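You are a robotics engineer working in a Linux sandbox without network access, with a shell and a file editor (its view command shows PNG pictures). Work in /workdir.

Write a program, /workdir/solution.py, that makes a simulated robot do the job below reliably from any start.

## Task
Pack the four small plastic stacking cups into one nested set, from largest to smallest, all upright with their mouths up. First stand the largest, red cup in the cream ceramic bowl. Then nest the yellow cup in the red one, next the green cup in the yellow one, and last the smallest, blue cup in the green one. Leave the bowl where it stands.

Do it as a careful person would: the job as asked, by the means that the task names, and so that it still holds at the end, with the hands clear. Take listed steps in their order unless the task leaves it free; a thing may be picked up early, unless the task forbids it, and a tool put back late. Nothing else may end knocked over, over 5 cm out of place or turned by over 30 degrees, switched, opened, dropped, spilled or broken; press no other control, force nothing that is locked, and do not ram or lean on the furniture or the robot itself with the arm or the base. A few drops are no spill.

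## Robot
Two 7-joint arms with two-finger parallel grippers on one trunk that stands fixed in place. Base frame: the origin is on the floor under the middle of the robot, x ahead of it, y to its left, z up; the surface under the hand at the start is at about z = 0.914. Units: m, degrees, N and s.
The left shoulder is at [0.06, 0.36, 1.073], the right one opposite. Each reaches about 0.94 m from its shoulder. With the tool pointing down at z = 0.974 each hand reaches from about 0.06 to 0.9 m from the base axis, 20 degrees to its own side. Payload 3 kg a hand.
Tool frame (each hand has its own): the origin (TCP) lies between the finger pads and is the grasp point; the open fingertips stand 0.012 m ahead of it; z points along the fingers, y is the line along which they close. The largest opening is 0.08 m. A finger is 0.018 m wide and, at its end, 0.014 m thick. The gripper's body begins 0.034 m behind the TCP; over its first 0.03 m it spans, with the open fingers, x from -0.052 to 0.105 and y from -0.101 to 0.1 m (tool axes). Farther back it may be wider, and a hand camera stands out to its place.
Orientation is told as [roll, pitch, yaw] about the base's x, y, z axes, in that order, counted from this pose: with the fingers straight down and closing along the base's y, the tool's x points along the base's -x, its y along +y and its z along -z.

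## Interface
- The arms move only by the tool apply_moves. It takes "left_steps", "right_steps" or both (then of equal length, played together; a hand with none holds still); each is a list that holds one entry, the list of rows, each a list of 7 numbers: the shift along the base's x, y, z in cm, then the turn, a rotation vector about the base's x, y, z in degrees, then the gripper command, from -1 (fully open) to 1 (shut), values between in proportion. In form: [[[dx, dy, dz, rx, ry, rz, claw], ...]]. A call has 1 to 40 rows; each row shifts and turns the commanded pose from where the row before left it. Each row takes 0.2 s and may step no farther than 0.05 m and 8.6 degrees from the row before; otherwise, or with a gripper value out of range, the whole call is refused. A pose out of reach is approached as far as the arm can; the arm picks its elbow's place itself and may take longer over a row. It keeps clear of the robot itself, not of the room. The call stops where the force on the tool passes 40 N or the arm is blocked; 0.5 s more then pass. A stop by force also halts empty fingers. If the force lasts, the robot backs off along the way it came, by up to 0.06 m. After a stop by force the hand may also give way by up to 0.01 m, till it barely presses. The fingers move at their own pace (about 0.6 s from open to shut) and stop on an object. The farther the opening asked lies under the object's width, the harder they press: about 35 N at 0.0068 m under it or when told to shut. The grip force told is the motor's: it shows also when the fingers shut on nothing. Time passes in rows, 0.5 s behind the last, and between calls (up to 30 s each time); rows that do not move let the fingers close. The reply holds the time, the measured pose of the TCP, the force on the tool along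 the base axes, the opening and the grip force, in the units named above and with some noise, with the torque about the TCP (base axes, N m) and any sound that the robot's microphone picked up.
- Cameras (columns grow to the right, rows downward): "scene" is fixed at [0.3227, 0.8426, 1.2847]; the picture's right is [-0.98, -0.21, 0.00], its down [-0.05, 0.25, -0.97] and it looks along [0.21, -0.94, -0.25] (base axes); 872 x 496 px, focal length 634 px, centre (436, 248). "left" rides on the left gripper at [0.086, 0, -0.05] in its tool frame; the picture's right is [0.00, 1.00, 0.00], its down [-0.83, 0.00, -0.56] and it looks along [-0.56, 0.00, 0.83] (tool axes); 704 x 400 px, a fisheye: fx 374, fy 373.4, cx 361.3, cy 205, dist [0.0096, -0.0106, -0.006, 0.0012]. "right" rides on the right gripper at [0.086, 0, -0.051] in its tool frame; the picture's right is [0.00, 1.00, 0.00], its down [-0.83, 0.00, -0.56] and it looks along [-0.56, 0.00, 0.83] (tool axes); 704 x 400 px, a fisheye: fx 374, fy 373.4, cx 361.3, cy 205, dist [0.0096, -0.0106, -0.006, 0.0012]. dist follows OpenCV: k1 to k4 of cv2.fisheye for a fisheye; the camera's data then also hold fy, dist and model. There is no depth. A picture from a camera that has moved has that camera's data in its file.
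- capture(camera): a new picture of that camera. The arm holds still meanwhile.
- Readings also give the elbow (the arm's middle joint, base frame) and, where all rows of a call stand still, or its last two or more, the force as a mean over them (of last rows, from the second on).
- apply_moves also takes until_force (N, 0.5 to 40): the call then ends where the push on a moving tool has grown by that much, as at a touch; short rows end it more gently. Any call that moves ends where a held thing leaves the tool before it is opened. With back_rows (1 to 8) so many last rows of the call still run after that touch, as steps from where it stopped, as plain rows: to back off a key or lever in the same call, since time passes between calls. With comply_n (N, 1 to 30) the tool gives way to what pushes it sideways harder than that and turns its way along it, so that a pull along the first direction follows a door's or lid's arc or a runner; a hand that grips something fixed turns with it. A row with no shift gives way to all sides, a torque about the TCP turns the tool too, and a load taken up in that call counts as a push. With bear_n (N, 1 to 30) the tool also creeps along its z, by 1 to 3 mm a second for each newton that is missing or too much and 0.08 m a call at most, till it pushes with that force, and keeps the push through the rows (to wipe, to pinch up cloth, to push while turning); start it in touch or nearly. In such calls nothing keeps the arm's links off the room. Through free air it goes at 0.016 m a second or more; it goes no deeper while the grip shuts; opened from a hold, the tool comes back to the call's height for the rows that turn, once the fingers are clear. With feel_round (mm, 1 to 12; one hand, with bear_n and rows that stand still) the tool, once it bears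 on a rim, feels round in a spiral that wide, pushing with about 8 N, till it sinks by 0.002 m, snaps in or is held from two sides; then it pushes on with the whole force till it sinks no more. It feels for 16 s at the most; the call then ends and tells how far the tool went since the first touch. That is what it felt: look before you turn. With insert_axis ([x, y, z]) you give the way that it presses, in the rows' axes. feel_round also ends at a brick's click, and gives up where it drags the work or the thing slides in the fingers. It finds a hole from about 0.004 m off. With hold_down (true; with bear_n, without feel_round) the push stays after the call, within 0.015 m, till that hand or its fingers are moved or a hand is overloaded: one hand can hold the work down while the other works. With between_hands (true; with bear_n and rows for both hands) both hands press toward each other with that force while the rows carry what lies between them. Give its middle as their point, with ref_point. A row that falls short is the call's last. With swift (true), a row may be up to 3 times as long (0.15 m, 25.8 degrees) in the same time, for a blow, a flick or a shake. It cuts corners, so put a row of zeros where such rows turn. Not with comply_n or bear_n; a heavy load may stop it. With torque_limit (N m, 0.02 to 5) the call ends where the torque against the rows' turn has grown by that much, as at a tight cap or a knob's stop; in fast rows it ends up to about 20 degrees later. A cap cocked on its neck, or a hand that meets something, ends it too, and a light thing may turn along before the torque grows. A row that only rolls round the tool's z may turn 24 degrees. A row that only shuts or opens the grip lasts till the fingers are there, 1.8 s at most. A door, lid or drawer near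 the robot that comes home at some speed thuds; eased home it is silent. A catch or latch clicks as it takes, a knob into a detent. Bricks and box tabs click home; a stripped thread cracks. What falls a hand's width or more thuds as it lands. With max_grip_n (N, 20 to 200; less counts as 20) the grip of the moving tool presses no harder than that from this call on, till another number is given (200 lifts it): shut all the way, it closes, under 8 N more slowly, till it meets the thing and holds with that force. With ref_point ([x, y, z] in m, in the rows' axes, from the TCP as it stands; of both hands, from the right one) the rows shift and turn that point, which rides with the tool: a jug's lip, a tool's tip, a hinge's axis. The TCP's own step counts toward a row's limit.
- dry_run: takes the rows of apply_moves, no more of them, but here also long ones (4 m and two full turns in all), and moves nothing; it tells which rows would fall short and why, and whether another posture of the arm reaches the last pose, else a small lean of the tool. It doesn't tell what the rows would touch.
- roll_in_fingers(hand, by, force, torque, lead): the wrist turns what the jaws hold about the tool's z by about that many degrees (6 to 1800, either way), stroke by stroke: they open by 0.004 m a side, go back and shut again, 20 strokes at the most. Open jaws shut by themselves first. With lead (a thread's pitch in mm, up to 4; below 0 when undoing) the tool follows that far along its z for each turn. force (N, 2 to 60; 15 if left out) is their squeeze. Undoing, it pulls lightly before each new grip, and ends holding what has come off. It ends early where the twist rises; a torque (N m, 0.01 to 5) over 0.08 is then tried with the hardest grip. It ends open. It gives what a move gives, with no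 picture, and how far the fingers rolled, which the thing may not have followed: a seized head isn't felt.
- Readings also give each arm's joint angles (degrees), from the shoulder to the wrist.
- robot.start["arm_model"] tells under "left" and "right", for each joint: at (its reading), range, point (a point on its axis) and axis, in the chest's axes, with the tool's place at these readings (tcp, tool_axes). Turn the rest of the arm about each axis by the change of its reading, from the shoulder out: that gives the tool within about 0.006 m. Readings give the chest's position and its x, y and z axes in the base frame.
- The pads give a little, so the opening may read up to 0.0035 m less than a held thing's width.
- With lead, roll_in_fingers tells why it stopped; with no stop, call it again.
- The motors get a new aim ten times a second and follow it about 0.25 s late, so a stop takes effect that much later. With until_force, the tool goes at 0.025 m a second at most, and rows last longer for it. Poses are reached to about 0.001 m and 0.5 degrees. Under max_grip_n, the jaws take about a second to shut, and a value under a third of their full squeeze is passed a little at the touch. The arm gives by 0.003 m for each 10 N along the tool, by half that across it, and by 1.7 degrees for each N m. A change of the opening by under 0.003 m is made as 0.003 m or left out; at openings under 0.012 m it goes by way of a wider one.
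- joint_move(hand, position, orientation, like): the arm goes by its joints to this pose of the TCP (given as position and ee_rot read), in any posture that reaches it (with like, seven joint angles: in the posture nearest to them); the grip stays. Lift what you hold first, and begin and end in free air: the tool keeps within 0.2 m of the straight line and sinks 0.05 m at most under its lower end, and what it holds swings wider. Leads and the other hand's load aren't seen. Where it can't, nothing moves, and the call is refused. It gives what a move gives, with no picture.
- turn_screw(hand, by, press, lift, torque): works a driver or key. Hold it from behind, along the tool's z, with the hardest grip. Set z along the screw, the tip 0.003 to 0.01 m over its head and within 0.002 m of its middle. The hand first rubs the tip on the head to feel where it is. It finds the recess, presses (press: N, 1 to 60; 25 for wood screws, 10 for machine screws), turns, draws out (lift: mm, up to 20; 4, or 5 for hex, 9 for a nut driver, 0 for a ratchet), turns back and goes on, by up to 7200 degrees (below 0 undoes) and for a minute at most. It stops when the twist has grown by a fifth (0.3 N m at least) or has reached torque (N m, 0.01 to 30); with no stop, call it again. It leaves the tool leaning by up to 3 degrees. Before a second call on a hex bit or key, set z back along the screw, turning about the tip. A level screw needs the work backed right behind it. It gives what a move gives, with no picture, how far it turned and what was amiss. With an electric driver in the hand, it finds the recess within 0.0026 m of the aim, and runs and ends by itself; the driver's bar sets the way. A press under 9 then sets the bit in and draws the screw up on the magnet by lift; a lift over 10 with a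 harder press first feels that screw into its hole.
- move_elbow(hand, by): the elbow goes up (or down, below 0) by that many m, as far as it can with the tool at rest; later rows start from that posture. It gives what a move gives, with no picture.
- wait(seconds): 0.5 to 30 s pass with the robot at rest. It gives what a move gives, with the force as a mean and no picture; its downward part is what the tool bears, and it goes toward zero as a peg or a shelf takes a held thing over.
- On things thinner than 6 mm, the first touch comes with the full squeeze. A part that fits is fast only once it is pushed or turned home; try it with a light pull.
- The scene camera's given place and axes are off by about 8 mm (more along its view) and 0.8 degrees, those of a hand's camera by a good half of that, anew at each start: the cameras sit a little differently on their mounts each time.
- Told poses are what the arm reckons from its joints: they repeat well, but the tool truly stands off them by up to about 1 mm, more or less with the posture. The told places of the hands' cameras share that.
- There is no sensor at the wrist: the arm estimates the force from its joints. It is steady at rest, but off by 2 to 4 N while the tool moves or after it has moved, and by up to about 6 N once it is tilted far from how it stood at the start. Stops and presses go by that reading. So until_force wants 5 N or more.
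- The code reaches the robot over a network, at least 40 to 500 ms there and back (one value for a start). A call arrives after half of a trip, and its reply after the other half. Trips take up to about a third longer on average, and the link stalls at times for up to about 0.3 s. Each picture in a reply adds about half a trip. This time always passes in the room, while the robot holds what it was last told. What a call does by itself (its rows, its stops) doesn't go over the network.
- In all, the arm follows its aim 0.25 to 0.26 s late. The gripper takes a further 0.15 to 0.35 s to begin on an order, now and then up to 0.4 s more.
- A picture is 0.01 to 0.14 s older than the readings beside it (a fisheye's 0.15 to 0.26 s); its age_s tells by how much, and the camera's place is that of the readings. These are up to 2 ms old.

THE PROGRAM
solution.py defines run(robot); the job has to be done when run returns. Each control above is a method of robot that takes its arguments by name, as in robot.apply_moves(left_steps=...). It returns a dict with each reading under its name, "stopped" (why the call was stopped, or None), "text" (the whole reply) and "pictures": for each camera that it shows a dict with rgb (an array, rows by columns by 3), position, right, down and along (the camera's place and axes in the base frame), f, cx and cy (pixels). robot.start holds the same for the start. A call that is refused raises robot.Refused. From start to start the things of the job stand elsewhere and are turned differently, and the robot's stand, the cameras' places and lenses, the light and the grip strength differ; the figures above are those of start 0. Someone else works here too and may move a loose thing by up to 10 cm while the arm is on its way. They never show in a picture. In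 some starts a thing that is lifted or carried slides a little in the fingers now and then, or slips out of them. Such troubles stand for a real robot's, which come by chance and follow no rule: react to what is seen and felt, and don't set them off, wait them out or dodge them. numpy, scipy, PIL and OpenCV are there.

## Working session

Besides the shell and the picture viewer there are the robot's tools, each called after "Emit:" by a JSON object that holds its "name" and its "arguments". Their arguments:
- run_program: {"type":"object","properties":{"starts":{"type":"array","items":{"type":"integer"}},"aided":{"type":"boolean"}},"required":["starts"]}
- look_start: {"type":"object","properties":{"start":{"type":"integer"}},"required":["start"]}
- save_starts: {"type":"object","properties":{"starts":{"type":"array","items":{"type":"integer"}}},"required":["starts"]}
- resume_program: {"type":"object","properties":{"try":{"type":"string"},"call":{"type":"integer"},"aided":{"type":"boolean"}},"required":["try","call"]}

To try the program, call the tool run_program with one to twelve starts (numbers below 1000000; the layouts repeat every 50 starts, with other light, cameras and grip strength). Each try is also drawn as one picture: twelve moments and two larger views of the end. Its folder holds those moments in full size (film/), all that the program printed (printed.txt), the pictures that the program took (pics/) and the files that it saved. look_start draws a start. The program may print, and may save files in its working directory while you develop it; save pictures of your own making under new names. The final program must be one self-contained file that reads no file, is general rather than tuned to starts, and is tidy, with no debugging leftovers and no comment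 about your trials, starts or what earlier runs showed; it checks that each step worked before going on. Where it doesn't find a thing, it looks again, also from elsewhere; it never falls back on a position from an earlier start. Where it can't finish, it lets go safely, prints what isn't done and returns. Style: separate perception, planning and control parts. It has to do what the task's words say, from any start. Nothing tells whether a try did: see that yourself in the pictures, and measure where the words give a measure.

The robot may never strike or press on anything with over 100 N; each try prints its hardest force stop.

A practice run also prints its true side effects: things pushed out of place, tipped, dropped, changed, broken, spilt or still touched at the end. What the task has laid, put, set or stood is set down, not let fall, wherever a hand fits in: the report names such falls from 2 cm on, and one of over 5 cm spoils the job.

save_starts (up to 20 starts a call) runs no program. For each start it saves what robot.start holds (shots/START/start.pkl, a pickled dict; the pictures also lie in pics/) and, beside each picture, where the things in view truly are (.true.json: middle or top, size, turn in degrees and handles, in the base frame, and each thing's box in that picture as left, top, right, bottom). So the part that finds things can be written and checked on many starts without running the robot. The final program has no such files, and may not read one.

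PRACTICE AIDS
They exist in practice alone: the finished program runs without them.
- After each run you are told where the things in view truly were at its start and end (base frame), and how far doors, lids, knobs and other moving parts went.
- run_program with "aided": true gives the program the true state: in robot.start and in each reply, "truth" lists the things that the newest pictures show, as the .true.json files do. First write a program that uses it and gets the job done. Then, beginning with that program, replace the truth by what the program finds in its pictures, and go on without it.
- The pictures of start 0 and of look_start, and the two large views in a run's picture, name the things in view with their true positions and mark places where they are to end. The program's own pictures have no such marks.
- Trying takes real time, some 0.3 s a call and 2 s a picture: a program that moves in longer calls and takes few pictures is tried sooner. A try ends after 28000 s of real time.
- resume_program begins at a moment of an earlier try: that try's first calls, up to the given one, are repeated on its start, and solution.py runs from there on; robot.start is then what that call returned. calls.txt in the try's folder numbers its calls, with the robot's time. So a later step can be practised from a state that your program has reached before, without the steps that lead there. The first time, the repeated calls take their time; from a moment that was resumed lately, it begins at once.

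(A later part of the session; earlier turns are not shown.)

View /workdir/v/a.png

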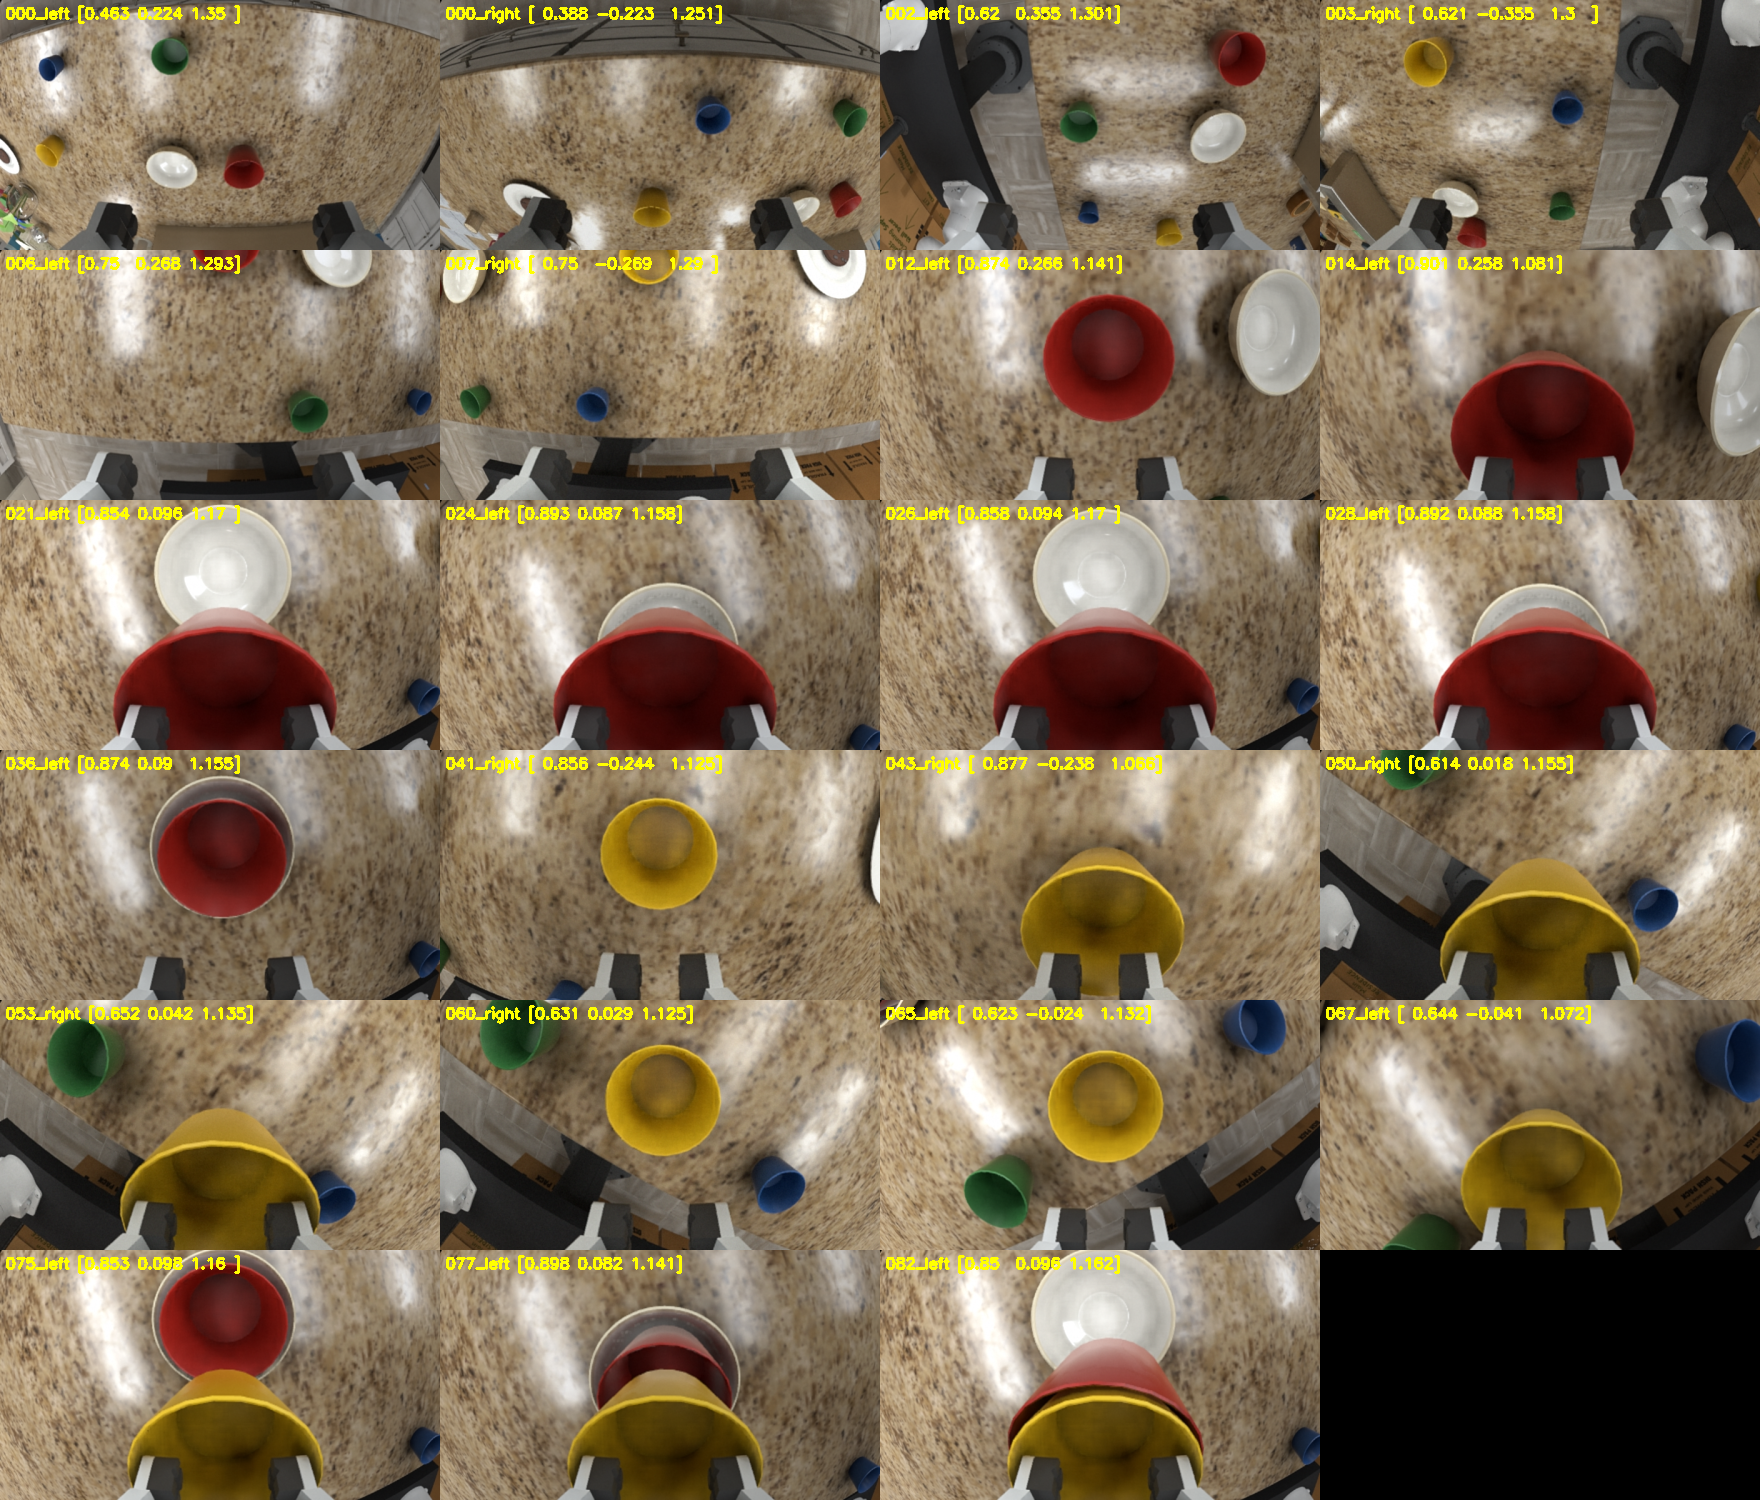

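```bash
cd /workdir && cat main.py
```

```text
"""Nest four stacking cups, largest first, in a bowl.

A finger does not fit between the walls of two nested cups, so each cup is taken from
inside, by spreading the fingers in its mouth. That lets it be set right down.
Lengths are in metres and angles in degrees, in the robot's base frame.
"""
from collections import namedtuple
from contextlib import suppress

import cv2
import numpy as np
from scipy.optimize import least_squares
from scipy.signal import fftconvolve
from scipy.spatial.transform import Rotation

Shape = namedtuple("Shape", "rim base height")  # radius at the mouth, radius at the foot, height
Pose = namedtuple("Pose", "point axes")  # of a tool; the columns of axes are its x, y and z

TABLE = 0.914
UP = np.array([0.0, 0.0, 1.0])
CUPS = ("red", "yellow", "green", "blue")
SHAPES = {
    "bowl": Shape(0.0595, 0.030, 0.051),
    "red": Shape(0.045, 0.0355, 0.068),
    "yellow": Shape(0.039, 0.031, 0.059),
    "green": Shape(0.033, 0.026, 0.050),
    "blue": Shape(0.027, 0.0215, 0.041),
}
NESTED_FOOT = {"bowl": TABLE, "red": TABLE + 0.013, "yellow": TABLE + 0.0175,
               "green": TABLE + 0.021, "blue": TABLE + 0.025}
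SIDES = {"left": 1, "right": -1}
SHOULDERS = {hand: np.array([0.06, 0.36 * side, 1.073]) for hand, side in SIDES.items()}


def unit(vector):
    return vector / np.linalg.norm(vector)


def at_height(point, z):
    return np.array([point[0], point[1], z])


def flat_gap(a, b):
    return float(np.linalg.norm((a - b)[:2]))


def frame_along(axis):
    """Three orthogonal columns of which the last is axis."""
    side = unit(np.cross([0, 1, 0] if abs(axis[1]) < 0.8 else [1, 0, 0], axis))
    return np.column_stack([side, np.cross(axis, side), axis])


# ---------------------------------------------------------------------------------------------
# Perception
# ---------------------------------------------------------------------------------------------

class Body(namedtuple("Body", "name foot axis score", defaults=(UP, 0.0))):
    """A cup or the bowl: the middle of its foot, its axis and how well a picture bears it out."""

    @property
    def mouth(self):
        return self.foot + SHAPES[self.name].height * self.axis

    @property
    def tilt(self):
        return float(np.degrees(np.arccos(np.clip(self.axis[2], -1, 1))))


class Camera:
    """A hand's fisheye camera at the place of one picture, corrected by its mounting error."""

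    def __init__(self, picture, mount):
        self.size = np.array(np.shape(picture["rgb"])[1::-1])
        self.focal = np.array([picture["f"], picture["fy"]])
        self.centre = np.array([picture["cx"], picture["cy"]])
        self.dist = np.asarray(picture["dist"], float)
        told = np.column_stack([picture[key] for key in ("right", "down", "along")])
        self.origin = np.asarray(picture["position"]) + told @ mount[:3]
        self.axes = told @ Rotation.from_rotvec(mount[3:]).as_matrix()

    def _bend(self, angle):
        k, square = self.dist, angle * angle
        return 1 + square * (k[0] + square * (k[1] + square * (k[2] + square * k[3])))

    def project(self, points):
        local = (points - self.origin) @ self.axes
        off = np.maximum(np.hypot(local[..., 0], local[..., 1]), 1e-9)
        angle = np.minimum(np.arctan2(off, local[..., 2]), 1.35)
        scale = angle * self._bend(angle) / off
        return local[..., :2] * scale[..., None] * self.focal + self.centre

    def on_level(self, pixels, z):
        """Where the rays through these pixels meet the level plane at height z."""
        flat = (pixels - self.centre) / self.focal
        bent = angle = np.maximum(np.hypot(flat[..., 0], flat[..., 1]), 1e-9)
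        for _ in range(4):
            angle = bent / self._bend(angle)
        rays = np.concatenate([flat * (np.sin(angle) / bent)[..., None], np.cos(angle)[..., None]], -1)
        rays = rays @ self.axes.T
        return self.origin + rays * ((z - self.origin[2]) / np.minimum(rays[..., 2], -1e-3))[..., None]


Shot = namedtuple("Shot", "hand picture tool opening")


def tones(rgb):
    """Per pixel: red over green, green over blue, and brightness, all as logarithms."""
    logs = np.log(cv2.GaussianBlur(np.asarray(rgb, np.float32), (0, 0), 0.8) + 6)
    return np.stack([logs[..., 0] - logs[..., 1], logs[..., 1] - logs[..., 2], logs.mean(2)], -1)


def ramp(values, zero, one):
    return np.clip((values - zero) / (one - zero), 0, 1)


def sample(image, pixels):
    pixels = pixels.astype(np.float32)
    return cv2.remap(image, pixels[..., 0], pixels[..., 1], cv2.INTER_LINEAR)


def level_grid(step, z):
    """Points that cover the part of the table which the arms can work on."""
    x, y = np.meshgrid(np.arange(0.15, 1.15, step), np.arange(-0.8, 0.8, step), indexing="ij")
    return np.stack([x, y, np.full_like(x, z)], -1)


class View(Camera):
    """A picture with its colours taken relative to the table's and the fingers masked out."""

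    def __init__(self, shot, mount, table_tone):
        super().__init__(shot.picture, mount)
        self.tone = (tones(shot.picture["rgb"]) - table_tone).astype(np.float32)
        self.clear = np.zeros(self.tone.shape[:2], np.float32)
        self.clear[3:-3, 3:-3] = 1
        for side in (-1, 1):
            for slices in (((0.014, 0.017), (-0.004, 0.018)), ((-0.004, 0.020), (-0.034, 0.055))):
                corners = np.array([(x, side * (shot.opening / 2 + y), z)
                                    for z, width in slices for y in (-0.003, width) for x in (-0.012, 0.012)])
                self.clear[self.area(shot.tool.point + corners @ shot.tool.axes.T)] = 0

    def area(self, points):
        """Mask of the convex region that these points span in the picture."""
        mask = np.zeros(self.clear.shape, np.uint8)
        corners = cv2.convexHull(self.project(points).astype(np.float32))
        cv2.fillConvexPoly(mask, np.round(corners).astype(np.int32), 1)
        return mask > 0

    def hide(self, body):
        """Disregard what this body covers."""
        covered = self.area(self.outline(body)).astype(np.uint8)
        self.clear[cv2.dilate(covered, np.ones((17, 17), np.uint8)) > 0] = 0

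    def shows(self, pixels):
        return sample(self.clear, pixels.reshape(-1, 1, 2)).ravel() > 0.99

    def faces(self, grid, slant):
        """Which points of a grid are in sight, at less than this angle from straight down."""
        way = grid - self.origin
        steep = np.hypot(way[..., 0], way[..., 1]) < -way[..., 2] * np.tan(np.radians(slant))
        return steep & (sample(self.clear, self.project(grid)) > 0.99)

    def likeness(self, name):
        """From 0 to 1 per pixel: how much it has this thing's colour."""
        warm, gold, light = np.moveaxis(self.tone, -1, 0)
        if name == "red":
            return ramp(warm, 0.15, 0.65) * ramp(gold - 0.2 * warm, 0.3, 0.1)
        if name == "yellow":
            return ramp(gold, 0.2, 0.8) * ramp(warm, 0.45, 0.33) * ramp(warm, -0.25, -0.1)
        if name == "green":
            return ramp(gold - 1.4 * warm, 0.15, 0.6) * ramp(warm, -0.02, -0.16) * ramp(gold, -0.3, -0.15)
        if name == "blue":
            return ramp(gold + 0.5 * warm, -0.36, -0.6) * ramp(gold, -0.2, -0.3)
        return ramp(gold, -0.02, -0.12) * ramp(light, -0.15, 0.15) * ramp(abs(warm + 0.12), 0.2, 0.1)

    def outline(self, body, count=96):
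        """Evenly spaced points on the body that form its outline here (of the bowl: its rim)."""
        shape = SHAPES[body.name]
        turn = np.linspace(0, 2 * np.pi, 48, endpoint=False)
        ring = np.column_stack([np.cos(turn), np.sin(turn), 0 * turn]) @ frame_along(body.axis).T
        points = body.mouth + shape.rim * ring
        if body.name != "bowl":
            points = np.vstack([points, body.foot + shape.base * ring])
        seen = (points - self.origin) @ frame_along(unit(points.mean(0) - self.origin))
        flat = seen[:, :2] / np.maximum(seen[:, 2:], 1e-3)
        hull = cv2.convexHull(flat.astype(np.float32), returnPoints=False).ravel()
        hull = np.append(hull, hull[0])
        way = np.append(0, np.cumsum(np.linalg.norm(np.diff(flat[hull], axis=0), axis=1)))
        even = np.linspace(0, way[-1], count, endpoint=False)
        return np.column_stack([np.interp(even, way, points[hull, k]) for k in range(3)])


def match_table(shots, step=0.001, half=20, search=18, stride=30):
    """Pixels that show the same speckles of the table, for each pair of shots that overlap."""
    grid = level_grid(step, TABLE)
    views = [View(shot, np.zeros(6), 0) for shot in shots]
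    textures, valid = [], []
    for view in views:
        pixels = view.project(grid)
        grey = sample(np.ascontiguousarray(view.tone[..., 2]), pixels)
        fine = cv2.GaussianBlur(grey, (0, 0), 1) - cv2.GaussianBlur(grey, (0, 0), 5)
        textures.append(np.clip(fine, -0.15, 0.15))
        valid.append(cv2.erode(view.faces(grid, 48).astype(np.uint8), np.ones((2 * half + 1,) * 2, np.uint8)))
    wide, matches = half + search, []
    for a, b in zip(*np.triu_indices(len(views), 1)):
        pairs = []
        for i, j in np.argwhere((valid[a] & valid[b])[wide:-wide:stride, wide:-wide:stride]) * stride + wide:
            score = cv2.matchTemplate(textures[b][i - wide:i + wide + 1, j - wide:j + wide + 1],
                                      textures[a][i - half:i + half + 1, j - half:j + half + 1],
                                      cv2.TM_CCOEFF_NORMED)
            k, m = np.unravel_index(score.argmax(), score.shape)
            if score[k, m] > 0.6 and min(k, m) > 0 and max(k, m) < 2 * search:
                between = [0.5 * (low - high) / min(low - 2 * top + high, -1e-6)
                           for low, top, high in (score[k - 1:k + 2, m], score[k, m - 1:m + 2])]
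                shift = (np.array([k, m]) - search + between) * step
                pairs.append((grid[i, j], grid[i, j] + np.append(shift, 0)))
        if pairs:
            here, there = np.swapaxes(pairs, 0, 1)
            matches.append(((shots[a], views[a].project(here)), (shots[b], views[b].project(there))))
    return matches


class Eyes:
    """Both hand cameras, calibrated on overlapping shots of the speckled table."""

    def __init__(self, shots):
        self.table_tone = {
            hand: np.median([tones(shot.picture["rgb"])[20:280:4, 150:550:4] for shot in shots
                             if shot.hand == hand], axis=(0, 1, 2)) for hand in SIDES}
        matches = match_table(shots)
        likely = np.tile([0.004] * 3 + [0.008] * 3, 2)

        def misfits(guess, scale):
            mounts = dict(zip(SIDES, guess.reshape(2, 6)))
            gaps = []
            for match in matches:
                here, there = (Camera(shot.picture, mounts[shot.hand]).on_level(pixels, TABLE)
                               for shot, pixels in match)
                gaps.append((here - there)[:, :2].ravel() / scale)
            return np.concatenate(gaps + [0.5 * guess / likely])

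        guess = np.zeros(12)
        for scale in (0.003, 0.0007):
            guess = least_squares(misfits, guess, loss="cauchy", x_scale=likely, args=(scale,)).x
        self.mounts = dict(zip(SIDES, guess.reshape(2, 6)))
        self.bare_table = np.vstack([np.empty((0, 3))] + [
            Camera(shot.picture, self.mounts[shot.hand]).on_level(pixels, TABLE) for (shot, pixels), _ in matches])

    def view(self, shot):
        return View(shot, self.mounts[shot.hand], self.table_tone[shot.hand])


def find_edges(view, likeness, pixels, reach):
    """Search across an outline for where the thing's colour ends: normals, offsets and successes."""
    along = np.roll(pixels, -1, 0) - np.roll(pixels, 1, 0)
    normals = np.column_stack([along[:, 1], -along[:, 0]])
    normals /= np.maximum(np.linalg.norm(normals, axis=1, keepdims=True), 1e-6)
    normals *= np.sign(np.sum(normals * (pixels - pixels.mean(0))))
    offsets = np.arange(-reach - 3, reach + 3.1, 0.5)
    probes = pixels[:, None] + offsets[:, None] * normals[:, None]
    kernel = np.array([[1, 2, 3, 4, 4, 3, 0, -3, -4, -4, -3, -2, -1]], np.float32) / 17
    colour, clear = sample(likeness, probes), sample(view.clear, probes) > 0.99
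    ending = cv2.filter2D(colour, -1, kernel)[:, 6:-6]
    change = np.linalg.norm(cv2.filter2D(sample(view.tone, probes), -1, kernel) * [1, 1, 0.25], axis=-1)
    strength = ending + 0.6 * np.tanh(change[:, 6:-6] / 0.25) * (1 - colour[:, 12:])
    strength *= clear[:, :-12] & clear[:, 12:]
    return normals, offsets[strength.argmax(1) + 6], view.shows(pixels) & (strength.max(1) > 0.25)


# How far a fit may move a body: x, y and z of its mouth, and its turn about them in radians.
STANDING = np.array([1, 1, 0, 0, 0, 0])
STACKED = np.array([1, 1, 0.01, 0, 0, 0])
HELD = np.array([0.003, 0.003, 0.003, 0.05, 0.05, 0])


def fit_outline(view, body, freedom=STANDING):
    """Move a body till its outline lies on the picture's edges; the score tells how well it does."""
    likeness, total = view.likeness(body.name), np.zeros(6)
    radius = np.ptp(view.project(view.outline(body)), axis=0).mean() / 2
    for share in (0.4, 0.25, 0.12, 0.05):
        points = view.outline(body)
        pixels, reach = view.project(points), max(3, int(share * radius))
        normals, offsets, found = find_edges(view, likeness, pixels, reach)
        if found.sum() < 12:
            return body._replace(score=0.0)
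        motions = [*np.eye(3), *(np.cross(axis, points - body.mouth) for axis in np.eye(3))]
        effects = [np.sum((view.project(points + 1e-4 * motion) - pixels) * normals, 1) for motion in motions]
        slopes, step = 1e4 * np.transpose(effects) * freedom, np.zeros(6)
        for scale in np.geomspace(reach, max(1, reach / 6), 6):
            weighted = slopes.T * found / (1 + ((offsets - slopes @ step) / scale) ** 2) / 9
            step = np.linalg.solve(weighted @ slopes + np.eye(6), weighted @ offsets - total)
        total += step
        shift, turn = np.split(step * freedom, 2)
        axis = Rotation.from_rotvec(turn).apply(body.axis)
        body = Body(body.name, body.mouth + shift - SHAPES[body.name].height * axis, axis)
    on_edge = np.sum(found & (abs(offsets - slopes @ step) < 2 + 0.015 * radius))
    inner = view.area(view.outline(body)) & (view.clear > 0)
    filled = likeness[inner].mean() if inner.any() else 0.0
    return body._replace(score=on_edge / max(view.shows(pixels).sum(), 0.4 * len(pixels)) * ramp(filled, 0.1, 0.5))


def colour_patches(view, name):
    """The convex hulls, in pixels, of the larger patches of a cup's colour."""
    mask = ((view.likeness(name) > 0.5) & (view.clear > 0)).astype(np.uint8)
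    mask = cv2.morphologyEx(mask, cv2.MORPH_OPEN, np.ones((3, 3), np.uint8))
    contours, _ = cv2.findContours(mask, cv2.RETR_EXTERNAL, cv2.CHAIN_APPROX_SIMPLE)
    hulls = sorted((cv2.convexHull(contour) for contour in contours), key=cv2.contourArea, reverse=True)
    return [hull for hull in hulls[:6] if cv2.contourArea(hull) > 150]
< truncated lines 309-594 >
....asked_opening = {hand: 0.08 for hand in SIDES}

    def pose(self, hand):
        turn = Rotation.from_euler("xyz", self.readings[hand + "_ee_rot"], degrees=True)
        return Pose(np.array(self.readings[hand + "_position"], float), turn.as_matrix() @ FINGERS_DOWN)

    def opening(self, hand):
        return self.readings[hand + "_grip_width"]

    def is_at(self, hand, pose):
        shift, turn = offset_between(self.pose(hand), pose)
        return np.linalg.norm(shift) < 0.006 and np.linalg.norm(turn) < 3

    def is_bearing_on_wall(self, hand):
        """Spread fingers stop short of the opening asked only while a cup is round them."""
        return self.asked_opening[hand] - self.opening(hand) > 0.0015

    def shoot(self, hand, pictures=None):
        pictures = pictures or self.robot.capture(camera=hand)["pictures"]
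        return Shot(hand, pictures[hand], self.pose(hand), self.opening(hand))

    def _rows(self, hand, start, end, count):
        shift, turn = offset_between(start, end)
        return [[*map(float, 100 * shift / count), *map(float, turn / count),
                 1 - 2 * self.asked_opening[hand] / 0.08]] * count

    def _count(self, hand, goal, step):
        shift, turn = offset_between(self.pose(hand), goal)
        return int(min(40, max(np.linalg.norm(shift) / step, np.linalg.norm(turn) / 8) + 1))

    def _play(self, goals, step, **options):
        count = max(self._count(hand, goal, step) for hand, goal in goals.items())
        rows = {hand + "_steps": [self._rows(hand, self.pose(hand), goal, count)] for hand, goal in goals.items()}
        try:
            self.readings = self.robot.apply_moves(**rows, **options)
        except self.robot.Refused as refusal:
            raise Setback(f"a move was refused: {refusal}") from refusal
        return self.readings["stopped"]

    def move(self, step=0.04, **goals):
        """Take one hand or both straight to their goals, given by the hands' names."""
        stopped = self._play(goals, step)
        if not all(self.is_at(hand, goal) for hand, goal in goals.items()):
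            raise Setback(f"a hand did not arrive: {stopped or 'out of reach'}")

    def lower(self, hand, goal, step=0.01, force=8):
        """Go slowly toward the goal and tell whether a touch ended the move."""
        return bool(self._play({hand: goal}, step, until_force=force))

    def rise(self, hand, height):
        pose = self.pose(hand)
        if pose.point[2] < height - 0.005:
            self._play({hand: Pose(at_height(pose.point, height), pose.axes)}, 0.02)
            if self.pose(hand).point[2] < height - 0.012:
                raise Setback("a hand could not rise")

    def set_opening(self, hand, opening):
        self.asked_opening[hand] = max(0.0, opening)
        self._play({hand: self.pose(hand)}, 1)

    def rest(self, hand):
        if not self.is_at(hand, rest_pose(hand)):
            self.rise(hand, EMPTY_HEIGHT)
            self.move(**{hand: rest_pose(hand)})

    def make_way_for(self, hand):
        self.rest("right" if hand == "left" else "left")

    def travel(self, hand, goal, height=EMPTY_HEIGHT):
        """Rise to at least this height, then go to a goal above the things on the table."""
        self.make_way_for(hand)
        self.rise(hand, height)
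        self.move(**{hand: goal})

    def can_reach(self, hand, poses):
        corners = [self.pose(hand), *poses]
        rows = [self._rows(hand, start, end, 1)[0] for start, end in zip(corners, corners[1:])]
        try:
            return "fall short" not in self.robot.dry_run(**{hand + "_steps": [rows]})["text"]
        except self.robot.Refused:
            return False


# ---------------------------------------------------------------------------------------------
# The job
# ---------------------------------------------------------------------------------------------

Load = namedtuple("Load", "route origin hold")  # the cup on the fingers: where it goes, came from and sits

FOUND = 0.7  # score from which a search counts a thing as found
CONFIRMED = 0.55  # score from which a thing counts as being where it is expected
MOST_SETBACKS = 16


class Job:
    """Finds, carries and checks one cup after another, and goes on from what it sees after a setback."""

    def __init__(self, robot):
        self.arms = Arms(robot)
        self.eyes = None
        self.places = {}  # where each thing was last seen; a low score means that it has to be found again
        self.nested = []
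        self.load = None

    def work(self):
        self.survey()
        setbacks = 0
        while len(self.nested) < len(CUPS):
            try:
                if self.load is None:
                    self.pick(CUPS[len(self.nested)])
                self.deliver()
            except Setback as setback:
                print(f"Setback: {setback}.")
                setbacks += 1
                if setbacks > MOST_SETBACKS:
                    raise DeadEnd("too many setbacks") from setback

    # Looking

    def survey(self):
        shots = [self.arms.shoot(hand, self.arms.readings["pictures"]) for hand in SIDES]
        for left, right in zip(survey_poses("left"), survey_poses("right")):
            self.arms.move(left=left, right=right)
            shots += [self.arms.shoot(hand) for hand in SIDES]
        self.eyes = Eyes(shots)
        views = [self.eyes.view(shot) for shot in shots]
        self.places = {name: body for name in SHAPES if (body := find_thing(views, name))}

    def look(self, hand, attending):
        """Take a picture, and note the places of the loose cups in it other than the one attended to."""
        view = self.eyes.view(self.arms.shoot(hand))
        for name in CUPS[len(self.nested):]:
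            if name != attending and (cup := find_thing([view], name)) and cup.score > FOUND:
                self.places[name] = cup
        return view

    def things(self):
        """Everything known to stand on the table; the nested cups go with the topmost of them."""
        known = {name: body for name, body in self.places.items() if body.score > CONFIRMED}
        if self.nested:
            top = self.places[self.nested[-1]].foot
            known.update({name: Body(name, at_height(top, NESTED_FOOT[name])) for name in ("bowl", *self.nested)})
        return list(known.values())

    def support(self):
        """The name of what the next cup goes into."""
        return self.nested[-1] if self.nested else "bowl"

    def locate(self, name):
        """Where a thing is; one that isn't known for sure is searched for from above."""
        last = self.places.get(name)
        if last and last.score > CONFIRMED:
            return last
        levels = [NESTED_FOOT[name]] if name == self.support() else [TABLE, NESTED_FOOT[name]]
        views = []
        for hand, pose in lookouts(last and last.foot):
            self.arms.travel(hand, pose)
            views.append(self.look(hand, name))
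            found = [body for level in levels if (body := find_thing(views, name, level))
                     and body.score > FOUND and (level == levels[0] or self.is_over_support(body))]
            if found:
                self.places[name] = found[-1]
                return found[-1]
        raise DeadEnd(f"{describe(name)} is nowhere to be seen upright")

    def is_over_support(self, cup):
        support = self.places.get(self.support())
        return support is not None and flat_gap(cup.foot, support.foot) < 0.03

    def confirm(self, view, name, tolerance):
        """Measure a thing where it is expected; if it has gone from there, note that and break off."""
        expected = self.places[name]
        seen = fit_outline(view, expected)
        if seen.score <= CONFIRMED:
            elsewhere = find_thing([view], name, expected.foot[2])
            seen = elsewhere if elsewhere and elsewhere.score > FOUND else expected._replace(score=0.0)
        self.places[name] = seen
        if seen.score <= CONFIRMED or flat_gap(seen.foot, expected.foot) > tolerance:
            raise Setback(f"{describe(name)} is not where it was")
        return seen

    # Taking a cup

    def seat(self, name):
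        return Body(name, at_height(self.places[self.support()].foot, NESTED_FOOT[name]))

    def choose_route(self, cup):
        for route in plan_routes(cup, self.seat(cup.name), self.things(), self.eyes.bare_table)[:12]:
            self.arms.make_way_for(route.pick.hand)
            self.arms.rise(route.pick.hand, EMPTY_HEIGHT)
            if self.arms.can_reach(route.pick.hand, route_poses(route, cup)):
                return route
        raise DeadEnd(f"no hand can take {describe(cup.name)} to its place")

    def pick(self, name):
        self.locate(self.support())
        route = self.choose_route(self.locate(name))
        stance, hand, touch = route.pick, route.pick.hand, TOUCH_OPENING[name]
        self.arms.asked_opening[hand] = max(0.0, touch - 0.02)
        self.arms.travel(hand, hover_pose(stance, self.places[name]))
        cup = self.confirm(self.look(hand, name), name, 0.015)
        if stance_cost(stance, cup, self.things()) == np.inf:
            raise Setback(f"the hand has no room at {describe(name)}")
        self.arms.move(**{hand: shifted(grip_pose(stance, cup), 0.025 * UP)})
        self.confirm(self.look(hand, name), name, 0.004)
        grip = grip_pose(stance, cup)
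        if self.arms.lower(hand, grip) or not self.arms.is_at(hand, grip):
            raise Setback(f"the fingers did not get into {describe(name)}")
        self.arms.set_opening(hand, touch - 0.001)
        self.arms.set_opening(hand, touch + 0.006)
        self.load = Load(route, cup, hold_of(cup, grip))

    # Carrying it and setting it down

    def cup_in_hand(self):
        return held_cup(self.load.origin.name, self.load.hold, self.arms.pose(self.load.route.pick.hand))

    def check_load(self, view=None):
        """Make sure by feel, and by sight if there is a view, that the cup is on the fingers, and how."""
        hand, cup = self.load.route.pick.hand, self.cup_in_hand()
        seen = fit_outline(view, cup, HELD) if view else None
        if not self.arms.is_bearing_on_wall(hand):
            self.let_go()
            self.places[cup.name] = Body(cup.name, at_height(cup.foot, TABLE))
            raise Setback(f"{describe(cup.name)} is not on the fingers")
        if seen and seen.score > CONFIRMED and (np.linalg.norm(seen.mouth - cup.mouth) > 0.005 or seen.tilt > 7):
            print(f"Note: {describe(cup.name)} has slid on the fingers.")
            self.load = self.load._replace(hold=hold_of(seen, self.arms.pose(hand)))
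        if view:
            view.hide(self.cup_in_hand())

    def carry_to(self, pose):
        self.check_load()
        stance = self.load.route.pick
        self.arms.travel(stance.hand, pose, grip_pose(stance, carried(self.load.origin)).point[2])

    def deliver(self):
        """Bring the held cup to its route's goal; if that has become impossible, put it back."""
        name, route = self.load.origin.name, self.load.route
        stance, hand, goal = route.drop, route.drop.hand, route.goal
        nesting = goal.foot[2] > TABLE
        if nesting:
            goal = self.seat(name)
        usable = self.places[self.support()].score > CONFIRMED if nesting else has_room(goal, self.things())
        if not usable or stance_cost(stance, goal, self.things()) == np.inf:
            self.put_back()
            return
        self.carry_to(peek_pose(stance, goal))
        view = self.look(hand, name)
        self.check_load(view)
        if nesting:
            self.confirm(view, self.support(), 0.015)
            goal = self.seat(name)
        elif not has_room(goal, self.things()):
            raise Setback("the spot on the table is no longer free")
        self.carry_to(placing_pose(stance, self.load.hold, carried(goal)))
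        view = self.look(hand, name)
        self.check_load(view)
        if nesting and view.shows(view.project(view.outline(self.places[self.support()]))).mean() > 0.33:
            self.confirm(view, self.support(), 0.004)
        self.set_down(stance, goal)
        self.check_placed(stance, goal)

    def set_down(self, stance, goal):
        """Lower the cup till it is felt to stand at the goal's height, and only then let it go."""
        hand, pose = stance.hand, placing_pose(stance, self.load.hold, goal)
        gap = seat_gap(pose, goal)
        touched = (self.arms.lower(hand, shifted(pose, (gap + 0.008) * UP))
                   or self.arms.lower(hand, shifted(pose, (gap or -0.008) * UP), step=0.002, force=6))
        if self.arms.pose(hand).point[2] - pose.point[2] > gap + 0.007:
            raise Setback(f"{describe(goal.name)} met something on its way down")
        if not touched and not gap:
            raise Setback(f"{describe(goal.name)} found nothing to stand on")
        self.let_go()
        self.places[goal.name] = goal

    def let_go(self):
        self.arms.set_opening(self.load.route.pick.hand, TOUCH_OPENING[self.load.origin.name] - 0.012)
        self.load = None

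    def put_back(self):
        stance, origin = self.load.route.pick, self.load.origin
        self.carry_to(placing_pose(stance, self.load.hold, carried(origin)))
        self.set_down(stance, origin)

    def check_placed(self, stance, goal):
        """Look at the cup just set down; it is nested if it is round, centred and as deep as it should be."""
        self.arms.travel(stance.hand, hover_pose(stance, goal))
        seen = fit_outline(self.look(stance.hand, goal.name), goal, STACKED)
        off_level = abs(seen.foot[2] - goal.foot[2]) > 0.009
        self.places[goal.name] = seen if off_level else seen._replace(foot=at_height(seen.foot, goal.foot[2]))
        if seen.score < FOUND or off_level or flat_gap(seen.foot, goal.foot) > 0.006:
            raise Setback(f"{describe(goal.name)} does not stand as it should")
        if goal.foot[2] > TABLE:
            self.nested.append(goal.name)

    def withdraw(self):
        """Set down whatever is still held, and take both hands clear."""
        for step in (self.put_back, self.put_down_here):
            if self.load:
                with suppress(Setback):
                    step()
        for hand in SIDES:
            with suppress(Setback):
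                self.arms.rest(hand)

    def put_down_here(self):
        hand = self.load.route.pick.hand
        self.arms.lower(hand, shifted(self.arms.pose(hand), (TABLE - 0.008 - self.cup_in_hand().foot[2]) * UP))
        self.let_go()


def describe(name):
    return "the bowl" if name == "bowl" else f"the {name} cup"


def run(robot):
    job = Job(robot)
    try:
        job.work()
    except (DeadEnd, Setback) as reason:
        print(f"Not done: {reason}. Cups not nested: {', '.join(CUPS[len(job.nested):])}.")
    else:
        print("All four cups are nested in the bowl.")
    finally:
        job.withdraw()
```

```bash
cd /workdir && ls && cat runs/011_start27/printed.txt && cat runs/011_start27/calls.txt | head -150
```

```text
crop.py
devlib.py
ds.py
e.py
eyes.pkl
layouts.pkl
main.py
mont.py
mounts.pkl
offs.pkl
ortho.py
p1.py
p2.py
per.py
per_old.py
pics
q1.py
runs
sh2.py
sheet.py
shots
solution.py
start0
t1.py
t10.py
t11.py
t12.py
t2.py
t3.py
t4.py
t5.py
t6.py
t7.py
t8.py
t9.py
tab.py
v
Note: the red cup has slid on the fingers.
Setback: the bowl is not where it was.
Note: the red cup has slid on the fingers.
Setback: the yellow cup met something on its way down.
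Note: the yellow cup has slid on the fingers.
Setback: the red cup is not where it was.
Setback: the yellow cup met something on its way down.
Setback: the yellow cup met something on its way down.
Setback: the yellow cup met something on its way down.
Setback: the yellow cup met something on its way down.
Setback: the yellow cup met something on its way down.
Setback: the yellow cup met something on its way down.
Setback: the yellow cup met something on its way down.
Setback: the yellow cup met something on its way down.
Setback: the yellow cup met something on its way down.
Setback: the yellow cup met something on its way down.
Setback: the yellow cup met something on its way down.
Setback: the yellow cup met something on its way down.
Setback: the yellow cup met something on its way down.
Setback: the yellow cup met something on its way down.
Not done: too many setbacks. Cups not nested: yellow, green, blue.
1 3.0 s apply_moves
2 3.0 s capture
3 3.1 s capture
4 6.1 s apply_moves
5 6.2 s capture
6 6.3 s capture
7 12.8 s apply_moves
8 12.9 s dry_run
9 14.8 s apply_moves
10 14.8 s capture
11 15.8 s apply_moves
12 15.9 s capture
13 17.5 s apply_moves
14 18.5 s apply_moves
15 19.9 s apply_moves
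16 21.4 s apply_moves
17 22.8 s apply_moves
18 22.8 s capture
19 23.9 s apply_moves
20 23.9 s capture
21 25.0 s apply_moves
22 25.1 s capture
23 26.3 s apply_moves
24 26.4 s capture
25 29.9 s apply_moves
26 32.0 s apply_moves
27 33.4 s apply_moves
28 34.6 s apply_moves
29 35.6 s apply_moves
30 35.7 s capture
31 39.9 s apply_moves
32 39.9 s dry_run
33 42.7 s apply_moves
34 42.8 s capture
35 43.8 s apply_moves
36 43.9 s capture
37 45.5 s apply_moves
38 46.7 s apply_moves
39 52.2 s apply_moves
40 53.8 s apply_moves
41 56.2 s apply_moves
42 56.2 s capture
43 57.3 s apply_moves
44 57.3 s capture
45 61.4 s apply_moves
46 63.4 s apply_moves
47 64.9 s apply_moves
48 66.2 s apply_moves
49 67.0 s apply_moves
50 67.1 s capture
51 71.1 s apply_moves
52 71.2 s dry_run
53 74.3 s apply_moves
54 74.4 s capture
55 75.5 s apply_moves
56 75.5 s capture
57 77.1 s apply_moves
58 78.1 s apply_moves
59 83.7 s apply_moves
60 85.2 s apply_moves
61 87.1 s apply_moves
62 87.2 s capture
63 88.3 s apply_moves
64 88.3 s capture
65 91.9 s apply_moves
66 93.0 s apply_moves
67 94.2 s apply_moves
68 94.2 s capture
69 96.1 s apply_moves
70 100.0 s apply_moves
71 101.4 s apply_moves
72 102.2 s apply_moves
73 106.1 s apply_moves
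74 107.5 s apply_moves
75 108.2 s apply_moves
76 112.1 s apply_moves
77 113.5 s apply_moves
78 114.3 s apply_moves
79 118.3 s apply_moves
80 119.6 s apply_moves
81 120.4 s apply_moves
82 124.5 s apply_moves
83 125.8 s apply_moves
84 126.6 s apply_moves
85 130.6 s apply_moves
86 132.0 s apply_moves
87 132.7 s apply_moves
88 136.8 s apply_moves
89 138.2 s apply_moves
90 138.9 s apply_moves
91 143.1 s apply_moves
92 144.5 s apply_moves
93 145.2 s apply_moves
94 149.5 s apply_moves
95 150.9 s apply_moves
96 151.6 s apply_moves
97 155.6 s apply_moves
98 156.9 s apply_moves
99 158.4 s apply_moves
100 159.2 s apply_moves
101 163.2 s apply_moves
102 164.4 s apply_moves
103 166.0 s apply_moves
104 166.7 s apply_moves
105 170.7 s apply_moves
106 172.1 s apply_moves
107 173.6 s apply_moves
108 174.4 s apply_moves
109 178.4 s apply_moves
110 179.7 s apply_moves
111 181.3 s apply_moves
112 182.0 s apply_moves
113 186.0 s apply_moves
114 187.3 s apply_moves
115 188.9 s apply_moves
116 189.7 s apply_moves
117 193.6 s apply_moves
118 195.3 s apply_moves
119 196.8 s apply_moves
120 198.1 s apply_moves
121 201.5 s apply_moves
```

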